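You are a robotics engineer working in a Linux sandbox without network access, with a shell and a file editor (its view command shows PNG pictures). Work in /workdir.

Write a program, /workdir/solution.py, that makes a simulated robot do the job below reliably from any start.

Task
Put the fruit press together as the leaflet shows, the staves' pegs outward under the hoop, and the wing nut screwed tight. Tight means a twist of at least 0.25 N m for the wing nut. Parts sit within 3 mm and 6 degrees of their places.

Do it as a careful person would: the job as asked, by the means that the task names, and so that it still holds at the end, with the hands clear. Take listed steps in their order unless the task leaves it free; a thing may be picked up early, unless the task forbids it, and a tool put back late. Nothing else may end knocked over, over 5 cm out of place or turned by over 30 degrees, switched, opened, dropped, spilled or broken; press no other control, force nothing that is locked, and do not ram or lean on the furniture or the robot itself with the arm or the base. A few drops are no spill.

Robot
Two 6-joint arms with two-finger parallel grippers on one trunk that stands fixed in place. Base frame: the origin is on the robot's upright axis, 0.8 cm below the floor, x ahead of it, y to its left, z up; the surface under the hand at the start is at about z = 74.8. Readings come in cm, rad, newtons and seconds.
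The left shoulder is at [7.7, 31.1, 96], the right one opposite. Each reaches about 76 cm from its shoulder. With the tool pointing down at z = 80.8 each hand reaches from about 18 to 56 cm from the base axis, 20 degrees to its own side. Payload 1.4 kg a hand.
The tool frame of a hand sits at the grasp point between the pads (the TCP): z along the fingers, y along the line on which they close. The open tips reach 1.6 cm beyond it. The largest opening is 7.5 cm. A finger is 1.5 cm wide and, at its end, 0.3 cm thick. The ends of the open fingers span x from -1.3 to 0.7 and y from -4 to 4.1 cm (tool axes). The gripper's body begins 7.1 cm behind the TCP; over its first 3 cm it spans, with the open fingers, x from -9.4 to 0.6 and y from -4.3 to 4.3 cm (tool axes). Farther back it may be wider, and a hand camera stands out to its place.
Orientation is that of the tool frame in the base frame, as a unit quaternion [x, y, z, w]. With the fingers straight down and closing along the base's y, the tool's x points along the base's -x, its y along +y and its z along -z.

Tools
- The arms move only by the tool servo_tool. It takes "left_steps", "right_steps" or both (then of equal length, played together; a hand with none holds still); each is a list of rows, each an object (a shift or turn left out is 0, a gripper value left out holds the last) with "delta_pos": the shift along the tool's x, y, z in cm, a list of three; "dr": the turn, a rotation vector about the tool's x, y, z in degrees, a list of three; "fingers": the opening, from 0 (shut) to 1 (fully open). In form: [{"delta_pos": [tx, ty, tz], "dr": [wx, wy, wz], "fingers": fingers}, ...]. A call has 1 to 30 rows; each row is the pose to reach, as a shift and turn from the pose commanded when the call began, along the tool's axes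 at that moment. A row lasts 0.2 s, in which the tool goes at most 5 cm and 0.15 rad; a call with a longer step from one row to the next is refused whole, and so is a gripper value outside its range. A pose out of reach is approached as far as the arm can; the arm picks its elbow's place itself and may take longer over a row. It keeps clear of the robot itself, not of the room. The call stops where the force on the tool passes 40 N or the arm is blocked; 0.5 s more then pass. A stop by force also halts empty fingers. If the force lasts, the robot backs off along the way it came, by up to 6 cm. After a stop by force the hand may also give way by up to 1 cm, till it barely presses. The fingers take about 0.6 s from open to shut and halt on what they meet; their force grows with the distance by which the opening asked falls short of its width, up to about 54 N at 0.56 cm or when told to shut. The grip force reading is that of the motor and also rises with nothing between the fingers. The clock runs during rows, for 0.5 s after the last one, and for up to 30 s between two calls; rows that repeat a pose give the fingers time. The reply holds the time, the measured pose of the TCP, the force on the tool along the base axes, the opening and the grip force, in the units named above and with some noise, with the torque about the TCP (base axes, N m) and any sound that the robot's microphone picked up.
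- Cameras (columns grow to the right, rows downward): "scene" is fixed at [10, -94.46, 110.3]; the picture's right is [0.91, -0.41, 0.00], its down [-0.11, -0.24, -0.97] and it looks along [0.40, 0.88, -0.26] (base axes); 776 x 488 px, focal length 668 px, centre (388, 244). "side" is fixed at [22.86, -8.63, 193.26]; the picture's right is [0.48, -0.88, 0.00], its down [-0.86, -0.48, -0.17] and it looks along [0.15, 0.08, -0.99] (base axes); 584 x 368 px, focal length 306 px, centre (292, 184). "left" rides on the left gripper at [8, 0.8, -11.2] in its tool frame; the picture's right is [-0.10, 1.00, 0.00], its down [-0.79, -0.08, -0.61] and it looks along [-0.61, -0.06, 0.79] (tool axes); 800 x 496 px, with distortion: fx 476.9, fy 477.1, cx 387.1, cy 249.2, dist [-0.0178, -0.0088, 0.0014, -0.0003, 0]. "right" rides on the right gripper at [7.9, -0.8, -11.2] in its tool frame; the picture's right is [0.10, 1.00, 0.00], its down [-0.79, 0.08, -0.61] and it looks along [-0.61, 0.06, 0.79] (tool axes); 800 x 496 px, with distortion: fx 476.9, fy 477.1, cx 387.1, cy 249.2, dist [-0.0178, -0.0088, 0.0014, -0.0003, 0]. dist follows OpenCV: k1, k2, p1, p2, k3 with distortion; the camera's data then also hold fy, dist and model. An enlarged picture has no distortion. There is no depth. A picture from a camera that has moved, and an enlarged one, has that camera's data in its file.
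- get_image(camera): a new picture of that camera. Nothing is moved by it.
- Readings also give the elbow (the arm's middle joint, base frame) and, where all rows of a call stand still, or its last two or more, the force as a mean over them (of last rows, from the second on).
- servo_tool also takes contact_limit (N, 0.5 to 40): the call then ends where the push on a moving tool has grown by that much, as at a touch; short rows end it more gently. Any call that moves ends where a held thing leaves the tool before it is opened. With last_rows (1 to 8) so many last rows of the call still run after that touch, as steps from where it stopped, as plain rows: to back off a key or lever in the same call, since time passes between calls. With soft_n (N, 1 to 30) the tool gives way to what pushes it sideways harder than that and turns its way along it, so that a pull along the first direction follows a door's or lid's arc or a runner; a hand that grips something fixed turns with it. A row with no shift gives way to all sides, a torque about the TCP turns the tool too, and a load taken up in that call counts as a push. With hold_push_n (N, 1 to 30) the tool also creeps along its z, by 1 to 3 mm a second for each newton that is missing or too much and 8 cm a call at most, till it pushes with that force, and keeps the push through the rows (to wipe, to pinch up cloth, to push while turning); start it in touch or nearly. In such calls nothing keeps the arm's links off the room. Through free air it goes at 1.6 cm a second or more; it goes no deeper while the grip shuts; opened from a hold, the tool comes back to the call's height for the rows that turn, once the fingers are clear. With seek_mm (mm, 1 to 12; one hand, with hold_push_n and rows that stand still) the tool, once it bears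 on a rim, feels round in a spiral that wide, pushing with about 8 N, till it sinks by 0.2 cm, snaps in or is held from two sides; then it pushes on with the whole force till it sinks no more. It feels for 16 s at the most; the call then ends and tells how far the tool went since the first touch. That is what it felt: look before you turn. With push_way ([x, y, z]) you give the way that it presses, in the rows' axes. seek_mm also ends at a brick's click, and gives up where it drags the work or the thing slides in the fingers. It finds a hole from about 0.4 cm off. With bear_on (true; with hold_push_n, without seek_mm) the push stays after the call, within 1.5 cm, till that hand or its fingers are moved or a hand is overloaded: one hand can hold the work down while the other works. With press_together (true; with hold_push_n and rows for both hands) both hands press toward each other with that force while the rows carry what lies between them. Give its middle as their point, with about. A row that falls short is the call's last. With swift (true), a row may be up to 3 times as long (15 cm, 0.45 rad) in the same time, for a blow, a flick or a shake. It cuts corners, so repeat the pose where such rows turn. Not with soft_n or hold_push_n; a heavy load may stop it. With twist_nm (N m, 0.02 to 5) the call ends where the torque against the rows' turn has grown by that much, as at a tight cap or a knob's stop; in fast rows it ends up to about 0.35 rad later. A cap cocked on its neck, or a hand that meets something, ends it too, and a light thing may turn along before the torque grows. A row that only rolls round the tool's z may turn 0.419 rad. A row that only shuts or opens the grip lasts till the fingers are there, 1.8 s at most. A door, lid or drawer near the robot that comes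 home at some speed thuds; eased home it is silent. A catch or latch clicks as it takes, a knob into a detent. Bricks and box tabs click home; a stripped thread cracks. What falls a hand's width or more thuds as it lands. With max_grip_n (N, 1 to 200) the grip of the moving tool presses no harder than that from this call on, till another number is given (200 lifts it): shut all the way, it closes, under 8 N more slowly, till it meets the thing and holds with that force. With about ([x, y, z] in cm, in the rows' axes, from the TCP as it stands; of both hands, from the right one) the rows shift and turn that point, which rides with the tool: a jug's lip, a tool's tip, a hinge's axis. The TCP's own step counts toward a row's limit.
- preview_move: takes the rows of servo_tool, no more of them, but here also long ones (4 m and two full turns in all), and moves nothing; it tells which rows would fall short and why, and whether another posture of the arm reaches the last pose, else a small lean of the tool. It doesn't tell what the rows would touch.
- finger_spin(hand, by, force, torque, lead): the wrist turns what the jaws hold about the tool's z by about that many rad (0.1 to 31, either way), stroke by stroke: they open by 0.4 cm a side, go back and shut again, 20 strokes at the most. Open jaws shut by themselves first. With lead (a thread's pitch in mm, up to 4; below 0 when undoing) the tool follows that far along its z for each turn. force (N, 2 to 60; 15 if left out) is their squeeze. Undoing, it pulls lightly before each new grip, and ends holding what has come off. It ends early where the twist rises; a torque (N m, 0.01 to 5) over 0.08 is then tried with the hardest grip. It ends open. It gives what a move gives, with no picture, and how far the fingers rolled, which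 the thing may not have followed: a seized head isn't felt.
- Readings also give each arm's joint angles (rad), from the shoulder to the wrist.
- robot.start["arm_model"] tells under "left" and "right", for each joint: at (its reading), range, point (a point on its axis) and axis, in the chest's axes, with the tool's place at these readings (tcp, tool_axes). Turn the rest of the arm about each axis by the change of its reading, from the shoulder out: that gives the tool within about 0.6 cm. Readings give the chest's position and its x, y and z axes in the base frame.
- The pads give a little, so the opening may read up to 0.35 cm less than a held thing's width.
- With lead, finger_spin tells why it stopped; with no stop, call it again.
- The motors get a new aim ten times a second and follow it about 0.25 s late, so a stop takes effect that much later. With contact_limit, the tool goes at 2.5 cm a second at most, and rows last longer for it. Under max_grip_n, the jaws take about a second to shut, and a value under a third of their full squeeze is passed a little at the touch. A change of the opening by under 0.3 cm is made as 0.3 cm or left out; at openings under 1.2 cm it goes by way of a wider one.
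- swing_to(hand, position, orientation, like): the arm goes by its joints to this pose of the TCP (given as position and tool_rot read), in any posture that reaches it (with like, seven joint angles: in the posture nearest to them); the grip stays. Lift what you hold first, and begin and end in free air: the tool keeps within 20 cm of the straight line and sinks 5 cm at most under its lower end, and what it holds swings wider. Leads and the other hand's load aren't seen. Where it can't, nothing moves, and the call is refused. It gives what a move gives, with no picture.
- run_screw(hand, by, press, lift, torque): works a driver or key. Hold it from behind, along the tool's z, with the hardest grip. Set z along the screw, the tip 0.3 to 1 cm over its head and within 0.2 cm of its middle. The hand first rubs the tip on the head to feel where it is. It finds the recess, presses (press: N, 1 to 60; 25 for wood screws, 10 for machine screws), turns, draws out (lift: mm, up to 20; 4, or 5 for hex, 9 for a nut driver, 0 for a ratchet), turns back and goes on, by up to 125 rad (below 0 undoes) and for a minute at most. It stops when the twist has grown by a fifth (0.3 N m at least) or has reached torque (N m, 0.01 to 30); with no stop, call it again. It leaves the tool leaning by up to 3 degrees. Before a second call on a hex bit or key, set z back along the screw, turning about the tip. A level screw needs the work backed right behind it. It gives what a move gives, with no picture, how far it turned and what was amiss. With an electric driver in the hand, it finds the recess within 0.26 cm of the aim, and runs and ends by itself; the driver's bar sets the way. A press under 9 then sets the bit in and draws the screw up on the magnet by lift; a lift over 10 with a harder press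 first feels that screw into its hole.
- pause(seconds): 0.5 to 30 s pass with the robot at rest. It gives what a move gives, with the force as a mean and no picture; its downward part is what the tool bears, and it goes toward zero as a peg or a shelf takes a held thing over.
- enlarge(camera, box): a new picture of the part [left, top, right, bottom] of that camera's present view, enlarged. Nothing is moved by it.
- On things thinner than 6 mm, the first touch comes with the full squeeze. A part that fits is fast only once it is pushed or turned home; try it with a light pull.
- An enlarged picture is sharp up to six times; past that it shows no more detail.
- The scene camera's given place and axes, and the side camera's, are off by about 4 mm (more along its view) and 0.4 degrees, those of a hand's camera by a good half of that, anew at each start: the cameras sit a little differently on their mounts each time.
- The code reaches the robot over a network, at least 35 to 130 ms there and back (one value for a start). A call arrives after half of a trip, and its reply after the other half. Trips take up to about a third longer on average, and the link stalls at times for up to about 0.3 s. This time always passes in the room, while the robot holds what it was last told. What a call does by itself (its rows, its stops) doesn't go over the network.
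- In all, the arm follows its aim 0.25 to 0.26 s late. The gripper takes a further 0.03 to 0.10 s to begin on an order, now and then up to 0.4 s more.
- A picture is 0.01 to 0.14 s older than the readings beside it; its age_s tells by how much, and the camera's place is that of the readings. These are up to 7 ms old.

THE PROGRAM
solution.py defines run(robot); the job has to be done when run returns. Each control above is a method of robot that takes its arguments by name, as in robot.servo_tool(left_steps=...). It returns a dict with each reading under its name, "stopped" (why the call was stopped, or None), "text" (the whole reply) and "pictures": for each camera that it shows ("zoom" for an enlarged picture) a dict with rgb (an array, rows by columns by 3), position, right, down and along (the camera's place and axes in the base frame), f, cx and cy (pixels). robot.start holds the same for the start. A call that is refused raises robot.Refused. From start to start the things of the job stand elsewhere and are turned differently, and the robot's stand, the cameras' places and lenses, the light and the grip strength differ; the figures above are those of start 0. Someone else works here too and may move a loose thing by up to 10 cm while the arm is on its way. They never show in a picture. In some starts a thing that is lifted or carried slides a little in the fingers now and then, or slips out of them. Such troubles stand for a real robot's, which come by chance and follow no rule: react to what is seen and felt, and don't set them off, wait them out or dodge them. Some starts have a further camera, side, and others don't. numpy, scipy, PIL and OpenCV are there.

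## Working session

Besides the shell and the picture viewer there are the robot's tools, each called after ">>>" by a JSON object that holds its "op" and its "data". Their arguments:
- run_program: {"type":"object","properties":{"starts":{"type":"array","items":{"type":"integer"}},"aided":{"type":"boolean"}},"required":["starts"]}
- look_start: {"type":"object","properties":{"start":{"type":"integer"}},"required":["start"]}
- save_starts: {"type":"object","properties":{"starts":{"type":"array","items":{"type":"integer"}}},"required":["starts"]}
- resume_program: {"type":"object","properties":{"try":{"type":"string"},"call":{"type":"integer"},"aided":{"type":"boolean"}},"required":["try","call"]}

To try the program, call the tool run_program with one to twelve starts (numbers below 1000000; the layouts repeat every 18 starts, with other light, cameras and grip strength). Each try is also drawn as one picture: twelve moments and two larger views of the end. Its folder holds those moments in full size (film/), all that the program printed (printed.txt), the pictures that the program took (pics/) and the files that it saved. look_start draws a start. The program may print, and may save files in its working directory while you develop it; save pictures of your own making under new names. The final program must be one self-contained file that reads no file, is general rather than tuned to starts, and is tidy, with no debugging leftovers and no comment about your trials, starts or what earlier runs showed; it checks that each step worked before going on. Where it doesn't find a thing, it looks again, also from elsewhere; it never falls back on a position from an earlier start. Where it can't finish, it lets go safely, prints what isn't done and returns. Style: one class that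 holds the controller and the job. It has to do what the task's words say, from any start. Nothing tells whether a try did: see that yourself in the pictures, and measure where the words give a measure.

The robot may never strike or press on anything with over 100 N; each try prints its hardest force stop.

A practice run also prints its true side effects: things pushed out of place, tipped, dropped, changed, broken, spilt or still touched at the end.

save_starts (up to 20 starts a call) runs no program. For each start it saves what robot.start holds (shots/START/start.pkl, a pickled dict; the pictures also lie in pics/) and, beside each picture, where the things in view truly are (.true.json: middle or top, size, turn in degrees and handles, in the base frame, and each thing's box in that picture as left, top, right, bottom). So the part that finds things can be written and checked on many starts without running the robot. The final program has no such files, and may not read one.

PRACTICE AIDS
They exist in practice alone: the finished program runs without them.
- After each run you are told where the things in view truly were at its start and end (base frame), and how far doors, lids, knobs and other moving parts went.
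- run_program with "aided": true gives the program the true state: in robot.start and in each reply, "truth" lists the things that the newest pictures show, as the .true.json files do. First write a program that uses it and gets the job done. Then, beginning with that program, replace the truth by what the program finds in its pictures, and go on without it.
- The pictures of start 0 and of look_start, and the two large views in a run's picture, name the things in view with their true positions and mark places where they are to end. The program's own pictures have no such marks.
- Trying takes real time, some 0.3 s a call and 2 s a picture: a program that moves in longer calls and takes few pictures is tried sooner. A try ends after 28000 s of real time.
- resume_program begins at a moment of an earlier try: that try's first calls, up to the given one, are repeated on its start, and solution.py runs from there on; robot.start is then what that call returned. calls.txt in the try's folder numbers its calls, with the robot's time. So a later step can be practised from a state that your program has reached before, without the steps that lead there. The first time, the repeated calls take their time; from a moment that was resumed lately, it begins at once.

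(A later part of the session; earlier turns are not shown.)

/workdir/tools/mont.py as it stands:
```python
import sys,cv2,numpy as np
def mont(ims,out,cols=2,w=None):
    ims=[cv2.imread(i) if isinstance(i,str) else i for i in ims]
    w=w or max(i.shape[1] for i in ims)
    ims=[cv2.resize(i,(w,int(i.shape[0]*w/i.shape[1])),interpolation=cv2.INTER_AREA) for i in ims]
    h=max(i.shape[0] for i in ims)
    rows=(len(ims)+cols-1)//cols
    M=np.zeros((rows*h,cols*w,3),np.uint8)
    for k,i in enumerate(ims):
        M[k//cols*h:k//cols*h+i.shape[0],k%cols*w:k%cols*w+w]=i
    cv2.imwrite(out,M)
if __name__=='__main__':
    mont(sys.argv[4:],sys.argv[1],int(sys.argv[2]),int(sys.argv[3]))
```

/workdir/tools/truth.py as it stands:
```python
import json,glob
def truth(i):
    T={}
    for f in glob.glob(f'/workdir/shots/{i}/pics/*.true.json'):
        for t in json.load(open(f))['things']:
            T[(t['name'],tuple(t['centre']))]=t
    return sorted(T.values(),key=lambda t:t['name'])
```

```bash
cd /workdir && cat src/h_find.py src/i_plan.py
```

```text
    # ------------------------------------------------------------ finding

    def prepare(self, views, *left_out):
        """Draws into views all that is known, so that a search attends to the rest."""
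        known = [thing for thing in self.known() if not among(thing, left_out)]
        for view in views:
            view.drawing = render(view, view.robot + known, blank(view))

    def guesses(self, kind, views, stances, spread, count):
        """Likely poses of a kind in prepared views, the best first, each with the views it is in."""
        top = np.nanmin([np.max([apply(stance, kind.outline)[:, 2] for stance in stances]) + 1, 16])
        volume, guesses = volume_of(kind.stuff, views, self.table > -12, top), []
        for frame in guesses_for(kind, volume, stances, count):
            near = [chosen for guess, chosen in guesses if apart(guess.pose, frame)[0] < 3]
            chosen = near[0] if near else best_views(SimpleNamespace(kind=kind, pose=frame), views, 5)
            guesses.append((try_out(kind, frame, chosen, spread), chosen))
        return sorted(guesses, key=lambda pair: -pair[0].merit)

    def search(self, kind, views, stances):
        """Looks in views for the lost things of a kind, in these stances."""
        lost = [thing for thing in self.of_kind(kind) if thing.lost]
        if not lost or not stances:
            return
        self.prepare(views)
        anyhow, wanted = np.isnan(stances[0][2, 3]), len(lost)
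        spread = np.diag([0.6] * 3 + [0.15] * 3 if anyhow else
                         [0.7, 0.7, 0.3, 0.02, 0.02, min(0.25, 1.2 / kind.size)])
        for guess, chosen in self.guesses(kind, views, stances, spread, 3 * wanted + 6 + 14 * anyhow):
            self.note("  guess", kind.name, guess.pose[:3, 3].round(1), round(heading(guess.pose[:, 0]) / DEG), guess.pose[2, :3].round(1), round(guess.support, 2), round(guess.merit, 2), level=2)  # DEV
            if lost and 0.38 < guess.support < 0.7 and self.has_room(guess):
                guess = try_around(kind, guess.pose, chosen, spread)
                self.note("  guess better", kind.name, guess.pose[:3, 3].round(1), round(heading(guess.pose[:, 0]) / DEG), guess.pose[2, :3].round(1), round(guess.support, 2), round(guess.merit, 2), level=2)  # DEV
            if lost and guess.support > FOUND and guess.merit > 0.08 and self.has_room(guess):
                thing = lost.pop(0)
                self.attach(thing, None, guess.pose, 0.5 * spread.diagonal())
                thing.lost = False
                thing.support = guess.support, guess.merit  # DEV
                self.check_turn(thing, views)
        if len(lost) < wanted:
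            self.search(kind, views, stances)

    def has_room(self, guess):
        return not any(overlaps(guess, other) for other in self.scenery(*self.arms))

    def check_turn(self, thing, views):
        """Tells which way a stave's peg or the pan's spout points; the views are prepared."""
        count = {STAVE.name: 2, PAN.name: 16}.get(thing.kind.name)
        if count:
            views = best_views(thing, views, 8 // count + 5)
            spread = np.diag([0.3, 0.3, 0.2, 0.02, 0.02, 0.15])
            guesses = [try_out(thing.kind, thing.pose @ turn(angle), views, spread)
                       for angle in circle(count)]
            self.note("  turn", thing.kind.name, np.round([guess.merit for guess in guesses], 2), level=2)  # DEV
            best = max(guesses, key=lambda guess: guess.merit)
            thing.local = thing.local @ turn(heading((inverse(thing.pose) @ best.pose)[:, 0]))
            self.loosen(thing, [0, 0, 0, 0, 0, 0.05])
            self.refresh()

    def find_fingers(self, arm, view):
        """Learns from the fingers' outline how a camera sits on its hand."""
        edges = visible_edges(view, self.draw(view), arm)
        keep = ~edges.own.all(1) & (edges.points[:, 2] > -4.6)
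        fit = self.match(view, arm, altered(edges, **{
            key: getattr(edges, key)[keep] for key in ("points", "across", "stuffs", "own")}))
        self.note("  fingers", arm.name, round(fit.support, 2), arm.camera.local[:3, 3].round(2), level=2)  # DEV
        if fit.support > FOUND:
            self.learn(fit)

    def find_pan(self, view):
        """Finds the pan in a view, however far off it was thought to be. Tells if it is known."""
        pan = self.pan
        self.observe(view)
        if not pan.lost and (not pan.fit or pan.fit.support > 0.65):
            return True
        self.prepare([view], pan)
        spread = np.diag([1, 1, 0.7, 0.05, 0.05, 0.25])
        guesses = [try_around(PAN, guess.pose, [view], spread)
                   for guess, _ in self.guesses(PAN, [view], turned_round(PAN.rests, 5), spread, 9)[:2]]
        guess = max(guesses, key=lambda guess: guess.merit, default=None)
        self.note("  pan guess", guess and (guess.pose[:3, 3].round(1), round(guess.support, 2)), pan.pose[:3, 3].round(1))  # DEV
        if guess and guess.support > FOUND:
            if pan.lost:
                self.attach(pan, None, pose(guess.pose[:3, 3] * (1, 1, 0)), [3, 3, 0.01, 0.001, 0.001, 0])
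                pan.lost = False
            self.take_over(view, guess.pose)
            self.observe(view)
        return not pan.lost

    def take_over(self, view, frame):
        """Learns that a view shows the pan at frame: the camera is off, or the pan has been moved."""
        pan, rough = self.pan, np.diag([4.0] * 3 + [0] * 3)
        step = np.r_[frame[:3, 3] - pan.pose[:3, 3], 0, 0, 0]
        if step @ np.linalg.solve(np.eye(6) + rough @ self.against(pan, view.camera)[0], rough @ step) > 12:
            self.loosen(pan, [5, 5, 0, 0, 0, 0])
        pan.local = pan.local @ turn((heading((inverse(pan.pose) @ frame)[:, 0]) + np.pi / 8)
                                     % (np.pi / 4) - np.pi / 8)
        self.loosen(pan, [0, 0, 0, 0, 0, 0.15])
        doubt, ties = self.against(pan, view.camera)
        self.learn(SimpleNamespace(information=rough, pull=rough @ step, doubt=doubt, ties=ties))

    def circle_round(self, arm, point, count):
        """Views of a point from several postures, one after the other."""
        self.park(self.other(arm))
        earlier = []
        for _ in range(count):
            yield self.look(arm, point, earlier)
            earlier.append(arm.joints)

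    def sweep(self, arm):
        """Views of an arm's half of the table, one after the other."""
        self.park(self.other(arm))
        for ahead, aside in ((-14, 12), (-12, 30), (-8, 46), (8, 46), (4, 28), (22, 36), (20, 14)):
            wander = self.chance.uniform(-2, 2, 3)
            yield self.look(arm, self.middle + (ahead, -arm.side * aside, 2) + wander, [arm.joints])

    def from_outside(self, points):
        """Views of points by the cameras that stand in the room."""
        for name in sorted(self.cameras.keys() - {arm.name for arm in self.arms}):
            yield from filter(None, (self.close_up(name, point, 32) for point in points))

    def observed(self, views):
        result = []
        for view in views:
            self.observe(view)
            result.append(view)
        return result

    def review(self, views):
        """Goes over views again, for the sake of the things that were found in them."""
        now = self.reply
        for view in views:
            self.read(view.reply)
            self.observe(view)
        self.read(now)

    def overview(self):
        for arm in self.arms:
            self.park(arm)
        return self.observed(self.from_outside([self.middle + (0, y, 4) for y in (0, -32, 32)]))

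    def survey(self):
        """Learns the arms' errors on the pan, then finds all other things."""
        pan, start = self.pan, self.robot.start["pictures"]
        for arm in self.arms:
            self.find_fingers(arm, self.view_of(arm.name, start[arm.name]))
        first = (self.view_of(name, start[name]) for name in ("scene", "side") if name in start)
        if not any(map(self.find_pan, itertools.chain(first, *map(self.sweep, self.arms)))):
            raise Stuck("the pan can't be found")
        views = []
        for arm in self.arms[::-1]:
            for view in self.circle_round(arm, apply(pan.pose, UP * 4), 5):
                self.find_fingers(arm, view)
                self.find_pan(view)
                if not views:
                    self.prepare([view], pan)
                    self.check_turn(pan, [view])
                views.append(view)
            self.middle = pan.pose[:3, 3]
            views += self.observed(self.sweep(arm))
        views += self.overview()
        self.prepare(views, pan)
        self.check_turn(pan, views)
        self.review(views)
        self.prepare(views)
        self.table = table_top(views)
        self.keep("survey", views)  # DEV
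        for kind in (RACK, LEAFLET, STAVE, DRILLED, BLOCK, PLATE, HOOP, DISC, NUT, RACK):
            self.search(kind, views, turned_round(kind.rests[:1], kind.size))
        self.review(views)

    def find_lost(self):
        """Finds the parts that aren't where they were thought. Tells whether there were any."""
        parts = [thing for thing in self.things if len(thing.kind.grips.gaps)]
        for part in parts:
            part.lost |= part.parent is None and part.unseen > 1
        lost = [part for part in parts if part.lost]
        for part in lost:
            if part.lost:
                self.find_again(part)
        return bool(lost)

    def find_again(self, thing):
        """Looks for a lost part around its last place, then from elsewhere and all over."""
        kind, arm, point, views = thing.kind, self.nearer_arm(thing.pose), thing.pose[:3, 3] * (1, 1, 0.3), []
        self.note("LOOK FOR", kind.name, point.round(), thing.unseen, level=0)  # DEV
        tours = [self.circle_round(arm, point, 3), self.circle_round(self.other(arm), point, 2)]
        for tour in tours * bool(point.any()) + [self.sweep(arm), self.sweep(self.other(arm))]:
            views += self.observed(tour) + self.observed(self.from_outside([point]))
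            self.keep("look", views)  # DEV
            for stances in (kind.rests[:1], kind.rests[1:]):
                self.search(kind, views, turned_round(stances, kind.size))
            if not thing.lost:
                self.review(best_views(thing, views, 4))
                self.note("  found", thing.pose[:3, 3].round(1), thing.pose[2, :3].round(2), np.round(thing.support, 2), level=0)  # DEV
                return
        raise Stuck(f"a {kind.name} can't be found")

    # ------------------------------------------------------------ planning a carry

    def reach_costs(self, arm, sites, grips):
        """For each site (a part's last poses on its way there) and grip, how awkward that is."""
        low = np.einsum("sj,gjc->sgc", sites[:, -1, 2], grips.tools @ HAND_CORNERS.T).min(2)
        slant = 1 + sites[:, -1, 2] @ grips.tools[:, :, 2].T
        liked = 0.36 if grips is PAN.grips else 0
        costs = np.where((low > 0) & (slant < 1.05), grips.costs + 4 * np.abs(slant - liked), np.inf)
        for frames in (inverse(arm.base.pose) @ sites).swapaxes(0, 1):
            site, grip = np.nonzero(np.isfinite(costs))
            joints = backward(arm.chain, frames[site] @ grips.tools[grip]) - arm.offsets.local
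            room = slack(arm.chain, joints)
            strain = 7 * np.maximum(0.18 - room, 0) + 0.05 * joints[:, 5] ** 2 + 0.17 * joints[:, 0] ** 2
            costs[site, grip] += np.where(room > 0.05, strain, np.inf)
        return costs

    def openings(self, arm, thing, site, tools, gap, obstacles):
        """For grips of a part at a site, the best opening of the jaws and the room that it leaves."""
        part = SimpleNamespace(kind=thing.kind, pose=site[-1])
        empty = np.array([raised(site[-1], height) for height in (0, 1.5, HOVER)])
        empty, laden = (self.postures(arm, frames[:, None] @ tools).reshape(-1, 6)
                        for frames in (empty, site))
        carrying = self.clearance(arm, laden, gap, obstacles).reshape(-1, len(tools)).min(0)
        gaps = np.minimum(gap + np.array([0.7, 1.3, 2.4]), FULL_GAP)
        rooms = np.array([self.clearance(arm, empty, opening, obstacles + [part])
                          .reshape(-1, len(tools)).min(0) for opening in gaps])
        best = (rooms + 0.03 * gaps[:, None]).argmax(0)
        return gaps[best], np.minimum(rooms.max(0), carrying)

    def crowding(self, arm, thing, site, reachable, obstacles):
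        """For the grips that are in reach at a site, the cost of what stands in their way."""
        grips, costs = thing.kind.grips, np.zeros(len(reachable))
        for gap in set(grips.gaps[reachable]):
            chosen = reachable & (grips.gaps == gap)
            room = self.openings(arm, thing, site, grips.tools[chosen], gap, obstacles)[1]
            costs[chosen] = np.where(room > 0.1, 4 * np.maximum(0.9 - room, 0) ** 2, np.inf)
        return costs

    def free_sites(self, thing, keep_off=()):
        """Sites on the table where a part can be put down for a while, the roomiest first."""
        kind, sites = thing.kind, []
        spots = (CORNER + 3 * CELL * np.argwhere(self.table[::3, ::3, None] > 3)) * (1, 1, 0)
        room = self.table[cell_of(spots)[:2]]
        for other in [*self.scenery(thing, *self.arms), *keep_off]:
            for height in (0.5, 3):
                points = apply(inverse(other.pose), spots + height * UP)
                room = np.minimum(room, distance_to(other.kind.blocks, points))
        far = np.min([length(spots - self.foot(arm)) for arm in self.arms], 0)
        for rest in kind.rests[:1] if upright(thing) else kind.rests:
            spare = room - length(apply(rest, kind.outline)[:, :2]).max()
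            worth = np.where((spare > 1.5) & (far < 50), 9 + np.minimum(spare, 6) - 0.15 * np.abs(far - 33), 0)
            for _ in range(16 if upright(thing) else 4):
                if worth.any():
                    spot = spots[worth.argmax()]
                    worth[length(spots - spot) < 6] = 0
                    sites += [over(pose(spot) @ turn(angle) @ rest) for angle in circle(12)]
        return sites

    def plan(self, thing, goals, stops):
        """The first carry of the cheapest way to one of the goals, perhaps by some stops."""
        grips = thing.kind.grips
        starts = [over(thing.pose @ twin) for twin in thing.kind.twins]
        obstacles, sites = self.scenery(thing, *self.arms), np.array(starts + goals + stops)
        costs = np.stack([self.reach_costs(arm, sites, grips) for arm in self.arms], 1)
        for hand, arm in enumerate(self.arms):
            far = length(np.array(goals)[:, -1, :3, 3] - self.foot(arm))
            if np.ptp(far) < 13:
                costs[len(starts):len(starts + goals), hand] += 0.5 * (far.max() - far)[:, None]
        costs += 2 * thing.fumbled * self.chance.random(costs.shape[1:])
        checked = set()
        while len(checked) < 80:
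            total, steps = cheapest_chain(costs.reshape(len(sites), -1), len(starts), len(goals))
            steps = [(site, *divmod(choice, len(grips.gaps))) for site, choice in steps]
            unchecked = {step[:2] for step in steps} - checked
            if not unchecked:
                break
            for site, hand in unchecked:
                extra = self.crowding(self.arms[hand], thing, sites[site],
                                      np.isfinite(costs[site, hand]), obstacles)
                extra[np.isfinite(extra)] *= site < len(starts + goals)
                costs[site, hand] += extra
            checked |= unchecked
        if unchecked or not steps:
            return SimpleNamespace(cost=np.inf)
        (start, hand, grip), (end, _, _) = steps[:2]
        text = [(self.arms[h].name[0], sites[s][-1][:2, 3].round(0).tolist(), round(np.arccos(-(sites[s][-1] @ grips.tools[g])[2, 2].clip(-1, 1)) / DEG), float(grips.gaps[g])) for s, h, g in steps]  # DEV
        return SimpleNamespace(arm=self.arms[hand], thing=thing, twin=thing.kind.twins[start],
                               text=text,  # DEV
                               grip=grips.tools[grip], gap=grips.gaps[grip], site=sites[end],
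                               goal=end - len(starts) if len(steps) == 2 else None, cost=total)

    def best_carry(self, things, goals):
        """The carry that best gets one of some parts toward one of the goals."""
        carries = [self.plan(thing, goals, []) for thing in things]
        for thing in things:
            if min(carry.cost for carry in carries) > 2.5 * CARRY_COST:
                carries.append(self.plan(thing, goals, self.free_sites(thing)))
        carry = min(carries, key=lambda carry: carry.cost)
        if np.isinf(carry.cost):
            return None
        self.note("plan", carry.thing.kind.name, round(carry.cost, 1), carry.text)  # DEV
        return carry
```

```bash
cd /workdir && cat src/j_hands.py src/k_job.py src/z_run.py
```

```text
    # ------------------------------------------------------------ handling

    def opening(self, arm, thing, grip, gap):
        return self.openings(arm, thing, over(thing.pose), grip[None], gap,
                             self.scenery(thing, *self.arms))[0][0]

    def settle(self, arm, tool, point, tolerance, tries=5):
        """Corrects the arm until a point (tool axes) is where it would be with this tool pose."""
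        for _ in range(tries):
            miss = apply(arm.pose, point) - apply(tool, point)
            self.note("   settle", miss.round(2), round(apart(arm.pose, tool)[1] / DEG, 1), level=2)  # DEV
            if length(miss * (1, 1, 0.6)) < tolerance and apart(arm.pose, tool)[1] < 0.03:
                return True
            if not self.follow(arm, self.line(arm, tool), pace=0.5):
                break
        return False

    def watch(self, arm, thing, spread, helpers=False):
        """Looks at a part that may have moved by about so much. Tells whether it was seen."""
        about = PAD if thing is arm.load else None
        self.loosen(thing, spread, about)
        names = [self.other(arm).name, "scene"] * helpers
        views = [self.picture(arm.name)] + [self.close_up(name, thing.pose[:3, 3], 24) for name in names]
        views, fits = [view for view in views if view], []
        for view in views:
            self.observe(view, thing)
            fits += [thing.fit] * bool(thing.fit)
        self.note("  watch", thing.kind.name, np.round([(f.support, f.weight) for f in fits], 2).tolist(), level=2)  # DEV
        support = sum(fit.support * fit.weight for fit in fits) / sum([1e-3] + [fit.weight for fit in fits])
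        return support > 0.62 or self.refit(thing, views, 4 * np.array(spread), about, support)

    def refit(self, thing, views, spread, about, support):
        """Tries whether a thing that fits badly stands somewhat otherwise than thought."""
        shifts = np.diag(spread) if about is None else lever(thing.local[:3, 3] - about) * spread
        shifts = thing.slopes[:, thing.slot] @ shifts
        self.prepare(views, thing)
        best = try_around(thing.kind, thing.pose, views, shifts)
        self.note("  refit", thing.kind.name, round(support, 2), round(best.support, 2), (difference(best.pose, thing.pose) * [1, 1, 1, 57, 57, 57]).round(1), level=0)  # DEV
        if best.support > max(FOUND, support + 0.05):
            self.attach(thing, thing.parent, best.pose, 0.25 * spread)
            for view in views:
                self.observe(view, thing)
        return max(support, best.support) > FOUND

    def take(self, carry):
        """Takes hold of a part. Tells whether the hand has it."""
        arm, thing = carry.arm, carry.thing
        thing.local, thing.fumbled = thing.local @ carry.twin, thing.fumbled + 1
        self.refresh()
        self.park(self.other(arm))
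        if not self.travel(arm, self.postures(arm, raised(thing.pose, HOVER) @ carry.grip), gap=FULL_GAP):
            return False
        expected = thing.pose
        if not self.watch(arm, thing, SHIFT):
            thing.lost = True
            return False
        if apart(thing.pose, expected)[0] > 1.5:
            return False
        tool = thing.pose @ carry.grip
        self.follow(arm, self.line(arm, raised(tool, 3.2), tool), pace=0.3,
                    gap=self.opening(arm, thing, carry.grip, carry.gap))
        self.settle(arm, tool, PAD, 0.15, 3)
        self.set_gap(arm, 0)
        self.note("  gripped", arm.gap, carry.gap, self.reply[arm.name + "_grasp_force"], level=2)  # DEV
        if abs(arm.gap + 0.1 - carry.gap) > 0.4:
            self.set_gap(arm, carry.gap + 1.5)
            self.follow(arm, self.line(arm, raised(tool, HOVER)), pace=0.4)
            self.note("MISSED", thing.kind.name, level=0)  # DEV
            thing.lost = not self.watch(arm, thing, SHIFT + DROP)
            return False
        slip = difference(inverse(tool) @ arm.pose, np.eye(4)) * (1, 0, 1, 0, 1, 0)
        self.attach(thing, arm, arm.pose @ inverse(carry.grip @ nudged(np.eye(4), slip)), np.zeros(6))
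        self.loosen(thing, [0.15, 0.08, 0.15, 0.015, 0.03, 0.02], PAD)
        arm.load, thing.fumbled = thing, 0
        return True

    def holding(self, arm, carry):
        """Tells whether the part is still in the jaws; if not, it has to be looked for."""
        if arm.load and arm.gap < carry.gap - 0.55:
            self.note("SLIPPED", arm.load.kind.name, arm.load.pose[:3, 3].round(1), level=0)  # DEV
            self.attach(arm.load, None, arm.load.pose, np.ones(6))
            arm.load.lost, arm.load = True, None
        return arm.load is not None

    def bring(self, arm, frames, **options):
        """Moves the held part through poses."""
        return self.follow(arm, self.line(arm, *(frames @ inverse(arm.load.local))), **options)

    def release(self, carry, parent):
        """Lets go, draws back and looks how the part stands."""
        arm, thing = carry.arm, carry.thing
        self.relax(arm)
        opening = self.opening(arm, thing, inverse(thing.local), carry.gap)
        self.attach(thing, parent, thing.pose, DROP / 2)
        arm.load = None
        self.set_gap(arm, opening)
        self.follow(arm, self.line(arm, raised(arm.pose, HOVER)), pace=0.35)
        thing.lost = not self.watch(arm, thing, DROP, parent is not None)

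    def fetch(self, carry):
        """Picks a part up and brings it over its site. Tells whether it is there, in the hand."""
        arm, thing = carry.arm, carry.thing
        if not self.take(carry):
            return False
        before = thing.local  # DEV
        self.follow(arm, self.line(arm, raised(arm.pose, self.lift_for(thing))), pace=0.4, rest=0)
        arrived = False
        for _ in range(4):
            if not self.holding(arm, carry):
                return False
            self.watch(arm, thing, SLIDE)
            self.note("  in hand", (difference(thing.local, before) * [1, 1, 1, 57, 57, 57]).round(2))  # DEV
            if arrived:
                break
            arrived = self.travel(arm, self.postures(arm, carry.site[0] @ inverse(thing.local)))
        if self.pan.unseen:
            self.watch(arm, thing, SLIDE / 2, helpers=True)
        if self.pan.unseen > 1:
            self.find_lost()
        elif arrived:
            return True
        self.put_aside(arm)
        return False

    def lift_for(self, thing):
        """How far a part has to rise before it is free to travel."""
        x, y, z = (inverse(self.pan.pose) @ thing.pose)[:3, 3]
        return max(HOVER, SPINDLE_TOP + 3.5 - z) if np.hypot(x, y) < 1 else HOVER

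    def swivel(self, thing):
        """Turns a part that no hand can grip end-on to the arm, by a push with shut fingers."""
        arm, middle = self.nearer_arm(thing.pose), thing.pose[:3, 3] * (1, 1, 0)
        outline, away = apply(thing.pose, thing.kind.outline) - middle, unit(middle - self.foot(arm))
        axis = np.linalg.svd(outline * (1, 1, 0))[2][0]
        axis = axis * np.sign(axis @ away)
        half, angle = (outline @ axis).max(), np.clip(angle_about(UP, axis, away), -1.3, 1.3)
        angle = np.copysign(max(abs(angle), 0.6), angle)
        push, end = np.cross(UP, axis) * np.sign(angle), outline[outline @ axis > 0.6 * half]
        touch = middle + 0.78 * half * axis + ((end @ push).min() - 0.2) * push + 0.8 * end[:, 2].mean() * UP
        pivot = pose(middle - 0.4 * half * axis)
        turns = [pivot @ turn(part) @ inverse(pivot) for part in np.linspace(0, angle, 6)]
        tips = [touch - 1.8 * push] + [apply(move, touch) for move in turns]
        tips.append(tips[-1] - 1.5 * unit(tips[-1] - tips[-2]))
        tips = [tips[0] + 6 * UP - 2 * away, *tips, tips[-1] + 6 * UP - 2 * away]
        hands = [turn(heading(away) + swerve) @ turn(np.pi - slant, Y) @ turn(roll) @ pose(-1.5 * UP)
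                 for swerve in (-0.3, 0, 0.3) for slant in np.arange(0, 1.3, 0.2) for roll in circle(12)]
        paths = self.postures(arm, np.array([[pose(tip) @ hand for tip in tips] for hand in hands]))
        options = []
        for path in paths[slack(arm.chain, paths).min(1) > 0.04]:
            before, after = (self.clearance(arm, path, 0, [altered(thing, pose=move @ thing.pose)])
                             for move in (turns[0], turns[-1]))
            if min(before[:2].min(), self.clearance(arm, path, 0, self.scenery(thing, *self.arms)).min()) > 0.4:
                options.append((before[2] + after[-3], path))
        if not options:
            raise Stuck(f"no hand can get the {thing.kind.name} to its place")
        path = max(options, key=lambda option: option[0])[1]
        self.note("swivel", thing.kind.name, round(angle / DEG), len(options), level=0)  # DEV
        self.park(self.other(arm))
        expected = thing.pose
        if self.travel(arm, path[0], gap=FULL_GAP):
            thing.lost = not self.watch(arm, thing, SHIFT)
            if not thing.lost and apart(thing.pose, expected)[0] < 0.8:
                self.set_gap(arm, 0.1)
                self.follow(arm, path[1:], pace=0.2, free=False)
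                self.attach(thing, None, turns[-1] @ thing.pose, SHIFT)
                self.go_to_best(arm, *self.viewpoints(arm, middle, (33, 39)), gap=FULL_GAP)
                thing.lost = True

    def put_down(self, carry):
        arm, goal = carry.arm, carry.site[-1]
        self.bring(arm, np.array([raised(goal, 0.8)]), pace=0.35, rest=0)
        self.bring(arm, np.array([raised(goal, -0.3)]), pace=0.15, free=False)
        self.release(carry, None)

    def put_aside(self, arm):
        """Puts what a hand holds on a free spot of the table."""
        thing = arm.load
        self.note("PUT ASIDE", thing.kind.name, level=0)  # DEV
        grips = SimpleNamespace(tools=inverse(thing.local)[None], costs=np.zeros(1))
        sites = np.reshape(self.free_sites(thing), (-1, 3, 4, 4))
        costs, obstacles = self.reach_costs(arm, sites, grips)[:, 0], self.scenery(thing, *self.arms)
        for site in sites[np.argsort(costs)[:np.isfinite(costs).sum()]]:
            if self.openings(arm, thing, site, grips.tools, arm.gap, obstacles)[1] > 0 \
                    and self.travel(arm, self.postures(arm, site[0] @ grips.tools[0])):
                thing.fumbled += 1
                self.put_down(SimpleNamespace(arm=arm, thing=thing, site=site, gap=arm.gap + 0.1))
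                return
        raise Stuck(f"there is no free way for the {thing.kind.name}")

    def offset(self, thing, seat):
        """The step from a seat to the part, taken the way round in which it is nearest."""
        frames = inverse(self.pan.pose @ seat.local) @ thing.pose @ thing.kind.twins
        return difference(frames[apart(frames, np.eye(4))[1].argmin()], np.eye(4))

    def insert(self, carry, seat):
        """Lowers the held part into its seat, anew where it lands on a rim. Tells if it is in."""
        arm, thing = carry.arm, carry.thing
        aim = np.zeros(3)

        def at(height):
            return self.pan.pose @ seat.local @ pose(aim + height * UP)

        site = self.site_of(seat, self.pan.pose)
        self.bring(arm, np.array([site[1], at(seat.depth + 0.6)]), pace=0.3)
        for attempt in range(10):
            if not self.holding(arm, carry):
                return False
            self.watch(arm, thing, SLIDE / 2, helpers=True)
            if attempt:
                self.bring(arm, np.array([at(seat.depth + 0.9)]), pace=0.3)
            tip = apply(thing.local, -UP * thing.kind.rests[0][2, 3])
            self.settle(arm, at(seat.depth + 0.4) @ inverse(thing.local), tip, 0.08, 4)
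            hover = self.offset(thing, seat)  # DEV
            self.bring(arm, np.array([at(seat.depth - 0.9)]), pace=0.12, free=False)
            miss = self.offset(thing, seat)[:3]
            self.note("  try", attempt, "aim", aim[:2].round(2), "hover", hover[:3].round(2), "->", (self.offset(thing, seat) * [1, 1, 1, 57, 57, 57]).round(2), self.reply[arm.name + "_contact_force"])  # DEV
            if miss[2] < seat.depth - 0.4:
                aim = np.zeros(3)
                self.bring(arm, np.array([at(-0.35)]), pace=0.2, free=False)
                self.note("  down", (self.offset(thing, seat) * [1, 1, 1, 57, 57, 57]).round(2), self.reply[arm.name + "_contact_force"])  # DEV
                if self.offset(thing, seat)[2] < 0.3:
                    return True
            aim = (0.4 * (aim - miss) + 0.015 * attempt * self.chance.normal(size=3)) * (1, 1, 0)
        self.bring(arm, site[1::-1], pace=0.3)
        if self.holding(arm, carry):
            self.put_aside(arm)
        return False

    # ------------------------------------------------------------ the steps

    def sits(self, thing, seat):
        step = self.offset(thing, seat)
        return not thing.lost and length(step[:3]) < 0.24 and length(step[3:]) < 4.5 * DEG

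    def site_of(self, seat, pan):
        lowest = seat.local[2, 3] - seat.kind.rests[0][2, 3]
        height = seat.depth if any(seat.entry) else SPINDLE_TOP - lowest + 0.4
        site = over(pan @ seat.local, seat.entry, height + 1.2)
        if seat.kind is NUT:
            site[0] = site[0] @ turn(-FIRST_STROKE)
        return site

    def deliver(self, parts, goals):
        """Does the next carry of one of some parts. Gives it, if the part now hangs over a goal."""
        if self.find_lost():
            return None
        carry = self.best_carry(parts, goals)
        if not carry:
            self.free_up(parts[self.chance.integers(len(parts))], goals)
        elif self.fetch(carry):
            if carry.goal is not None:
                return carry
            self.put_down(carry)
        return None

    def clear_away(self, thing, frames):
        """Does the next carry that gets a part well away from some places."""
        zones = [SimpleNamespace(pose=frame, kind=altered(PAN, blocks=[column(15, both(20))]))
                 for frame in frames]
        carry = self.deliver([thing], self.free_sites(thing, zones) or self.free_sites(thing))
        if carry:
            self.put_down(carry)

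    def free_up(self, thing, goals):
        """For a part that can't be taken as it stands: clears a neighbour away, or swivels it."""
        for other in self.known():
            if other.kind.mass and other.parent is None and 0 < apart(other.pose, thing.pose)[0] < 25:
                other.lost = True
                helps = self.best_carry([thing], goals)
                other.lost = False
                if helps and self.best_carry([other], self.free_sites(other)):
                    self.clear_away(other, [thing.pose, self.pan.pose])
                    return
        self.swivel(thing)

    def install(self, seats):
        """Gets all parts of a kind into their seats."""
        kind = seats[0].kind
        parts = self.of_kind(kind)
        for _ in range(15 + 5 * len(parts)):
            loose = [part for part in parts if not any(self.sits(part, seat) for seat in seats)]
            free = [seat for seat in seats if not any(self.sits(part, seat) for part in parts)]
            if not loose:
                return
            astray = [part for part in loose if length((part.pose - self.pan.pose)[:2, 3]) < 10]
            carry = self.deliver(astray or loose, [self.site_of(seat, self.pan.pose) for seat in free])
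            if carry and self.insert(carry, free[carry.goal]):
                self.release(carry, self.pan)
                self.note("  LEFT", kind.name, (self.offset(carry.thing, free[carry.goal]) * [1, 1, 1, 57, 57, 57]).round(2))  # DEV
        raise Stuck(f"a {kind.name} isn't in its place")

    # ------------------------------------------------------------ the pan

    def in_the_way(self, shift):
        """The things that the pan would come close to if it slid by shift."""
        shifts = np.linspace(0, 1, 8)[1:, None, None] * shift
        return [thing for thing in self.known()[1:] if distance_to(
            PAN.blocks, apply(inverse(self.pan.pose), apply(thing.pose, thing.kind.outline) - shifts)
        ).min() < (1.5 if thing.kind.mass else 0.5)]

    def seat_costs(self, seat, pans, earlier):
        """For some poses of the pan, how awkward it is to fill a seat after the earlier ones."""
        kind, grips, site = seat.kind, seat.kind.grips, self.site_of(seat, np.eye(4))
        near = pose(self.foot(self.arms[0]) + 27 * X)
        obstacles = [altered(other, pose=near @ other.local) for other in earlier]
        obstacles.append(altered(self.pan, pose=near))
        homes, best = [self.nearer_arm(part.pose) for part in self.of_kind(kind)], 25
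        for twin in kind.twins:
            steep = (site[-1] @ twin @ grips.tools)[:, 2, 2] < (-0.99 if kind is NUT else -0.8)
            steep &= grips.costs < 1
            crowd = np.where(steep, self.crowding(self.arms[0], seat, near @ site @ twin, steep, obstacles),
                             np.inf)
            for arm in self.arms:
                detour = CARRY_COST * np.mean([home is not arm for home in homes]) * (kind is not NUT)
                costs = self.reach_costs(arm, pans[:, None] @ site @ twin, altered(grips, costs=crowd))
                best = np.minimum(best, costs.min(1) + detour)
        return best

    def best_shift(self):
        """By how much the pan should slide so that the arms reach all its seats well."""
        steps = np.arange(-16, 17, 2)
        shifts = np.array([(x, y, 0) for x in steps[steps < 3] for y in steps], float)
        on_table = self.table[cell_of(self.pan.pose[:3, 3] + shifts)[:2]] > 11
        shifts = shifts[on_table | ~shifts.any(1)]
        pans = np.array([pose(shift + 0.5 * X) @ self.pan.pose for shift in shifts])
        costs, earlier = 6 * shifts.any(1) + 0.5 * length(shifts), []
        for seats in LEAFLET_STEPS[:-1] + [NUT_SEATS[:6]]:
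            costs += sum(self.seat_costs(seat, pans, earlier) for seat in seats)
            earlier = earlier + seats
        for k, shift in enumerate(shifts):
            if shift.any():
                costs[k] += sum(CARRY_COST if thing.kind.mass else np.inf for thing in self.in_the_way(shift))
        self.note("pan", self.pan.pose[:2, 3].round(), "shift", shifts[costs.argmin()], costs.min().round(), costs[~shifts.any(1)].round(), level=0)  # DEV
        return shifts[costs.argmin()]

    def drag(self, carry, place):
        """Slides the pan, held by its spindle, to a place; the hand bears some of its weight."""
        arm, pan, pull = carry.arm, self.pan, 9
        first = arm.pose
        goal = first[:3, 3] + (place - pan.pose[:3, 3]) * (1, 1, 0)
        for _ in range(20):
            way = (goal - arm.pose[:3, 3]) * (1, 1, 0)
            if length(way) < 0.8:
                break
            aim = goal - unit(way) * max(length(way) - 2, 0)
            arm.force = pull * unit(way) + 7 * UP
            if not self.follow(arm, self.line(arm, pose(aim, first[:3, :3])), pace=0.4, free=False):
                break
            self.note("  drag", round(pull, 1), (arm.pose[:3, 3] - aim).round(1), round(apart(arm.pose, first)[1] / DEG), self.reply[arm.name + "_contact_force"], arm.gap)  # DEV
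            pull = np.clip(pull + 1.5 * (aim - arm.pose[:3, 3]) @ unit(way), 0, 28)
        arm.force = np.zeros(3)
        self.relax(arm)
        self.attach(pan, None, pose(pan.pose[:3, 3] * (1, 1, 0)) @ turn(heading(pan.pose[:, 0])),
                    [0.6, 0.6, 0.03, 0.002, 0.002, 0.1])
        arm.load = None
        self.set_gap(arm, 4)
        self.follow(arm, self.line(arm, raised(arm.pose, 1) @ pose(-5 * UP)), pace=0.4)
        views = []
        for view in self.circle_round(arm, apply(pan.pose, UP * 4), 3):
            self.find_pan(view)
            views.append(view)
        self.prepare(views, pan)
        self.check_turn(pan, views)
        self.review(views)

    def draw_pan_near(self):
        """Where the pan is too far off for the work, clears a way and draws it nearer."""
        pan, shift = self.pan, None
        for _ in range(25):
            if self.find_lost() or shift is None:
                shift = self.best_shift()
            if not shift.any():
                return
            way = np.array([pose(part * shift) @ pan.pose for part in (1 / 3, 2 / 3, 1)])
            blocking = [thing for thing in self.in_the_way(shift) if thing.kind.mass]
            carry = self.plan(pan, [way], [])
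            if not blocking and np.isinf(carry.cost):
                blocking = sorted(self.things[3:], key=lambda thing: apart(thing.pose, way[-1])[0])
            if blocking:
                self.clear_away(blocking[0], way)
            elif self.take(carry):
                self.note("drag", carry.text, level=0)  # DEV
                self.drag(carry, pan.pose[:3, 3] + shift + 0.5 * unit(shift))
                shift = None
        raise Stuck("the pan can't be drawn within reach")

    # ------------------------------------------------------------ the wing nut

    def on_spindle(self, nut, angles=(0,), rise=0.0):
        """The nut's poses set straight on the spindle, screwed on by angles and then raised."""
        local = inverse(self.pan.pose) @ nut.pose
        return np.array([self.pan.pose @ turn(heading(local[:, 0]) - angle)
                         @ pose(UP * (local[2, 3] - PITCH * angle / (2 * np.pi) + rise))
                         for angle in angles])

    def stroke(self, arm, angle, pace):
        """Screws the held nut on, with a light push. Tells whether it ran freely."""
        frames = self.on_spindle(arm.load, np.linspace(0, angle, 14)[1:], -0.2)
        done = self.bring(arm, frames, pace=pace, free=False, twist_nm=0.25)
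        self.note("  stroke", round(angle, 2), (difference(inverse(self.pan.pose) @ arm.load.pose, np.eye(4)) * [1, 1, 1, 57, 57, 57]).round(2), "J6 %.2f" % arm.joints[5], self.reply[arm.name + "_contact_force"], self.reply[arm.name + "_moment"], arm.gap)  # DEV
        return done and self.reply[arm.name + "_moment"][2] < 0.3

    def next_stroke(self, nut):
        """The grip from above with which the nut can be turned farthest."""
        angles, options = np.linspace(0, 3.5, 36), []
        for arm, k in itertools.product(self.arms, np.flatnonzero(NUT.grips.tools[:, 2, 2] < -0.99)):
            grip = NUT.grips.tools[k]
            free = np.min([slack(arm.chain, self.postures(arm, self.on_spindle(nut, angles, rise) @ grip))
                           for rise in (0, HOVER)], 0) > 0.04
            angle = min(angles[1] * np.cumprod(free).sum() - 0.3, np.pi)
            options.append(SimpleNamespace(
                arm=arm, thing=nut, twin=np.eye(4), grip=grip, gap=NUT.grips.gaps[k], angle=angle,
                cost=0.2 * NUT.grips.costs[k] + 0.02 * apart(arm.pose, nut.pose)[0] - angle))
        return min(options, key=lambda option: option.cost)

    def tighten(self, arm):
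        """Twists the held nut on in small steps. Tells whether it has taken the full twist."""
        axis = pose(arm.load.local[:3, 3])
        for _ in range(35):
            command = backward(arm.chain, forward(arm.chain, arm.command) @ axis @ turn(0.02) @ inverse(axis))
            if slack(arm.chain, command[None]) < 0.01 or not self.play(arm, np.tile(command, (3, 1))):
                break
            self.note("  tighten", arm.joints[5].round(3), (arm.command - arm.joints)[5].round(3), self.reply[arm.name + "_contact_force"], self.reply[arm.name + "_moment"], arm.gap)  # DEV
            if self.reply[arm.name + "_moment"][2] > NUT_TWIST:
                return True
        return False

    def screw_nut(self):
        """Sets the nut on the spindle, runs it down by half turns and tightens it."""
        nut, pan, tight = self.of_kind(NUT)[0], self.pan, False
        for _ in range(60):
            self.find_lost()
            x, y, height = (inverse(pan.pose) @ nut.pose)[:3, 3]
            self.note("nut", (difference(inverse(pan.pose) @ nut.pose, np.eye(4)) * [1, 1, 1, 57, 57, 57]).round(2), tight, level=int(not tight))  # DEV
            if tight:
                if height < NUT_HOME + 0.2:
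                    return
                break
            if np.hypot(x, y) > 0.5 or height > NUT_SEATS[0].local[2, 3] + 0.4:
                carry = self.deliver([nut], [self.site_of(seat, pan.pose) for seat in NUT_SEATS])
                if not carry or not self.insert(carry, NUT_SEATS[carry.goal]):
                    continue
                self.stroke(carry.arm, FIRST_STROKE, 0.5)
            else:
                carry = self.next_stroke(nut)
                if not self.take(carry):
                    nut.lost = False
                    continue
                if not self.stroke(carry.arm, carry.angle, 1 if height > NUT_HOME + 0.2 else 0.35):
                    tight = self.tighten(carry.arm)
            self.loosen(pan, SHIFT / 5)
            self.release(carry, pan)
        raise Stuck("the wing nut isn't screwed home")

    # ------------------------------------------------------------ the whole job

    def let_go(self):
        """Puts down what the hands hold and takes them out of the way."""
        for arm in sorted(self.arms, key=lambda arm: not arm.load):
            try:
                if arm.load:
                    self.put_aside(arm)
                self.park(arm)
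            except (Stuck, self.robot.Refused) as trouble:
                print(f"The {arm.name} hand isn't clear: {trouble}")

    def work(self):
        steps = ["half plates", "beech blocks", "drilled block", "staves", "hoop", "disc", "wing nut"]
        try:
            self.survey()
            self.keep("surveyed")  # DEV
            self.draw_pan_near()
            for seats in LEAFLET_STEPS:
                self.keep("before " + seats[0].kind.name)  # DEV
                self.install(seats)
                del steps[0]
            self.keep("before nut")  # DEV
            self.screw_nut()
            print("The press is put together and the wing nut is tight.")
        except (Stuck, self.robot.Refused) as trouble:
            self.keep("stuck")  # DEV
            print(f"Stopped: {trouble}. Not done: {', '.join(steps)}.")
        self.let_go()
        self.keep("end")  # DEV


def run(robot):
    Press(robot).work()
```

```bash
cd /workdir && cat tools/dev.py; cat build res lg py; cat exp/t_surv.py; ls exp tmp | head -120
```

```text
import sys,os,pickle,json,time,glob
sys.path.insert(0,'/workdir/tools')
exec(compile(''.join(open(f).read() for f in sorted(glob.glob('/workdir/src/*.py'))),'/workdir/tmp/all.py','exec'))
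open('/workdir/tmp/all.py','w').write(''.join(open(f).read() for f in sorted(glob.glob('/workdir/src/*.py'))))
from mont import mont
from truth import truth
np.set_printoptions(precision=3,suppress=True,linewidth=200)
exec(open('/workdir/tools/devfun.py').read())
def records(path):
    R=[]
    with open(path+'/rec.pkl','rb') as f:
        while True:
            try: R.append(pickle.load(f))
            except EOFError: return R
def decoded(r): return {**r,'pictures':{c:{**p,'rgb':cv2.imdecode(p['rgb'],1)} for c,p in r['pictures'].items()}}
class Loose:
    """replays a record picture by picture"""
    Refused=KeyError
    def __init__(s,path): s.R=records(path); s.start=decoded(s.R[0][2]); s.n=0
    def __getattr__(s,name):
        def f(**k):
            j=next(i for i in range(s.n+1,len(s.R)) if s.R[i][0] in('get_image','enlarge'))
            if name in('get_image','enlarge'):
                j=next(i for i in range(j,len(s.R)) if s.R[i][1].get('camera')==k['camera']); s.R.insert(s.n+1,s.R.pop(j)) if s.R[j-1][0]=='enlarge' else None
                s.n=next(i for i in range(s.n+1,len(s.R)) if s.R[i][0] in('get_image','enlarge')); return decoded(s.R[s.n][2])
            return next(s.R[i][2] for i in range(j,-1,-1) if 'left_position' in s.R[i][2])
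        return f
Press.debug=lambda s,v:None; Press.trace=lambda s,*a:None; Press.keep=lambda s,*a:None
Press.note=lambda s,*a,level=1:print(*a) if level<=VERB[0] else None
VERB=[1]
def surveyed(path):
    P=Press(Loose(path)); out=[]
    def keep(n,v): out.append(v); raise StopIteration
    P.keep=keep; P.route=lambda arm,goal:goal[None]
    try: P.survey()
    except StopIteration: pass
    return P,out[0]
def refit(P,views,kind,make,par,rounds=6,sig=.3):
    """fits shape parameters; make(**par) gives a shape"""
    names=list(par); p0=dict(par)
    for it in range(rounds):
        s=kind.shape=make(**par); D=[]
        for n in names:
            e=make(**{**par,n:par[n]+1e-4}).ends; D.append((e[s.edge,0]+s.along[:,None]*(e[s.edge,1]-e[s.edge,0])-s.points)/1e-4)
        D=np.array(D); H=np.eye(len(names))/sig**2; g=np.array([p0[n]-par[n] for n in names])/sig**2; sup=[]
        for v,others,things in views:
            d=render(v,others,blank(v))
            for t in things:
                e=visible_edges(v,d,t)
                if len(e.points)<30: continue
                W=np.diag([.1]*3+[.004]*3)**2; f=fit_edges(v,t.pose,e,W); sup.append(f.support)
                blur=max(1.2,6*(1-1.3*it/rounds))*v.f/apart(v.pose,t.pose)[0]/13
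                pl,wo=find_steps(v,e,project(v,apply(t.pose,e.points))[0],int(3*blur)+2); b=wo*np.exp(-.5*((pl-(f.slopes@f.step)[:,None]*(it>rounds/2))/blur)**2)
                m=pl[np.arange(len(b)),b.argmax(1)]; w=b.max(1)/(b.max(1)+.25)/blur**2/3
                J=np.c_[f.slopes,np.einsum('pnj,nj->np',D[:,e.index],f.slopes[:,:3]@t.pose[:3,:3])]
                A=J.T*w@J; c=J.T*w@m; K=A[6:,:6]@inverse(A[:6,:6]+inverse(W)); H+=A[6:,6:]-K@A[:6,6:]; g+=c[6:]-K@c[:6]
        for n,x in zip(names,np.linalg.solve(H,g)): par[n]+=float(x)
        print(np.mean(sup).round(2),end=' ')
    print(kind.name,{n:round(x,2) for n,x in par.items()})
def traces(path):
    R=[]
    with open(path+'/trace.pkl','rb') as f:
        while True:
            try: R.append(pickle.load(f))
            except EOFError: return R
def start_of(path): return pickle.load(open(path+'/rec.pkl','rb'))[2]
_KINDS=[PAN,PLATE,BLOCK,DRILLED,STAVE,HOOP,DISC,NUT,RACK,LEAFLET]
class _Up(pickle.Unpickler):
    def persistent_load(s,n): return next(k for k in _KINDS if k.name==n)
def state(folder,n):
    P=Press.__new__(Press); d,P.extra=_Up(open(f'/workdir/runs/{folder}/st/{n}.pkl','rb')).load(); vars(P).update(d); return P
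def plan_map(P,sites=(),out='tmp/a.jpg',k=3):
    im=np.where(P.table>0,230,90).astype(np.uint8)
    im=cv2.cvtColor(cv2.resize(im,None,fx=k,fy=k,interpolation=0),cv2.COLOR_GRAY2BGR)
    def dot(p,c,r=0): q=((p-CORNER)/CELL*k).astype(int); cv2.circle(im,(int(q[1]),int(q[0])),r,c,-1)
    for t in P.things:
        if not t.lost:
            for p in apply(t.pose,t.kind.shape.points): dot(p,(0,0,255))
    for s in sites: dot(s[-1][:3,3],(0,160,0),2)
    for a in P.arms: dot(P.foot(a)+(5,0,0),(255,0,0),5)
    im=im[::-1,::-1]
    if out: cv2.imwrite(out,im)
    return im
class _Pk(pickle.Pickler):
    def persistent_id(s,o): return next((k.name for k in _KINDS if k is o),None) if type(o) is SimpleNamespace else None
def cached(folder):
    f=f'/workdir/tmp/sv_{folder}.pkl'
    if not os.path.exists(f):
        P,views=surveyed('/workdir/runs/'+folder)
        for v in views: del v.drawing
        _Pk(open(f,'wb')).dump(({k:v for k,v in vars(P).items() if k not in('robot','keep','route')},views))
    P=Press.__new__(Press); d,views=_Up(open(f,'rb')).load(); vars(P).update(d); P.prepare(views); return P,views
def end_truth(folder):
    import re
    L=int(folder.split('start')[1]); T=[dict(t) for t in truth(L%18)]
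    if L==49: [t for t in T if t['name']=='press pan'][0]['centre']=np.add([t for t in T if t['name']=='press pan'][0]['centre'],(-2.5,-5.4,0))
    return T
def true_things(P,L):
    T=truth(L%18); z=[t for t in T if t['name']=='press pan'][0]; G=P.pan.pose@inverse(true_pose(z))
    return [SimpleNamespace(kind=KIND[t['name']],pose=G@true_pose(t)) for t in T]
#!/usr/bin/env python3
"""build [final | exp/file.py]"""
import sys,glob
s=''.join(open(f).read() for f in sorted(glob.glob('/workdir/src/*.py')))
if sys.argv[1:]==['final']: s=''.join(l for l in s.splitlines(True) if not l.rstrip().endswith('# DEV'))
else: s+=open('/workdir/tools/devtail.py').read()+''.join(open(f).read() for f in sys.argv[1:])
compile(s,'solution.py','exec'); open('/workdir/solution.py','w').write(s); print(s.count('\n'),'lines')
#!/bin/bash
# res folder n [exp]  |  res  (normal)
if [ -z "$1" ]; then : > /workdir/tmp/resume.txt; /workdir/build; else echo "RESUME $1 $2" > /workdir/tmp/resume.txt; /workdir/build ${3:-exp/r1.py}; fi
#!/bin/bash
grep -v "follow \|route \|guess \|settle \|fingers \|watch \|gripped \|fits \|turn st\|CHECKPOINT over" /workdir/runs/$1/log.txt | cut -c1-${2:-170}
#!/bin/bash
export PYTHONPATH=$PYTHONPATH:/workdir/tools OMP_NUM_THREADS=1 OPENBLAS_NUM_THREADS=1
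rm -f /workdir/tmp/a.jpg
exec python3 "$@"
from dev import *
for f in sys.argv[1:]:
    P,views=cached(f); t=time.time()
    for kind in (RACK, LEAFLET, STAVE, DRILLED, BLOCK, PLATE, HOOP, DISC, NUT): P.search(kind,views,turned_round(kind.rests[:1],kind.size))
    c=compare(P,end_truth(f))
    print(f,'%.0fs'%(time.time()-t),[w for w in c.split() if '!' in w or 'MISS' in w],c[c.index('lost'):],' '.join('%s%d/%.1f'%(t.kind.name[:3],t.support[0]*100,t.support[1]) for t in P.things[1:] if not t.lost and (t.support[0]<.68 or t.support[1]<.7)),flush=True)
exp:
base.py
bodies.pkl
cams.pkl
collect_tones.py
e1.py
e2.py
e3.py
e4.py
e5.py
fit_arm.py
fit_grip.py
fit_parts.py
fit_tones.py
params.json
r1.py
r2.py
r3.py
shapes0.py
t_detect.py
t_kp.py
t_surv.py
x1.py
x2.py
x3.py
x4.py
x5.py

tmp:
all.py
b.jpg
c.jpg
d1.py
d2.py
e.py
m.jpg
o1.txt
o2.txt
rect.py
resume.txt
sv_018_start19.pkl
sv_018_start24.pkl
sv_019_start10.pkl
sv_019_start4.pkl
sv_022_start36.pkl
sv_022_start38.pkl
sv_022_start39.pkl
sv_022_start41.pkl
sv_022_start44.pkl
sv_022_start45.pkl
sv_022_start47.pkl
sv_022_start49.pkl
sv_022_start50.pkl
sv_022_start51.pkl
sv_022_start52.pkl
sv_022_start53.pkl
t.py
t2.py
tones.pkl
tri.py
v0.jpg
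v1.jpg
v10.jpg
v11.jpg
v12.jpg
v13.jpg
v2.jpg
v3.jpg
v4.jpg
v5.jpg
v6.jpg
v7.jpg
v8.jpg
v9.jpg
x.pkl
```

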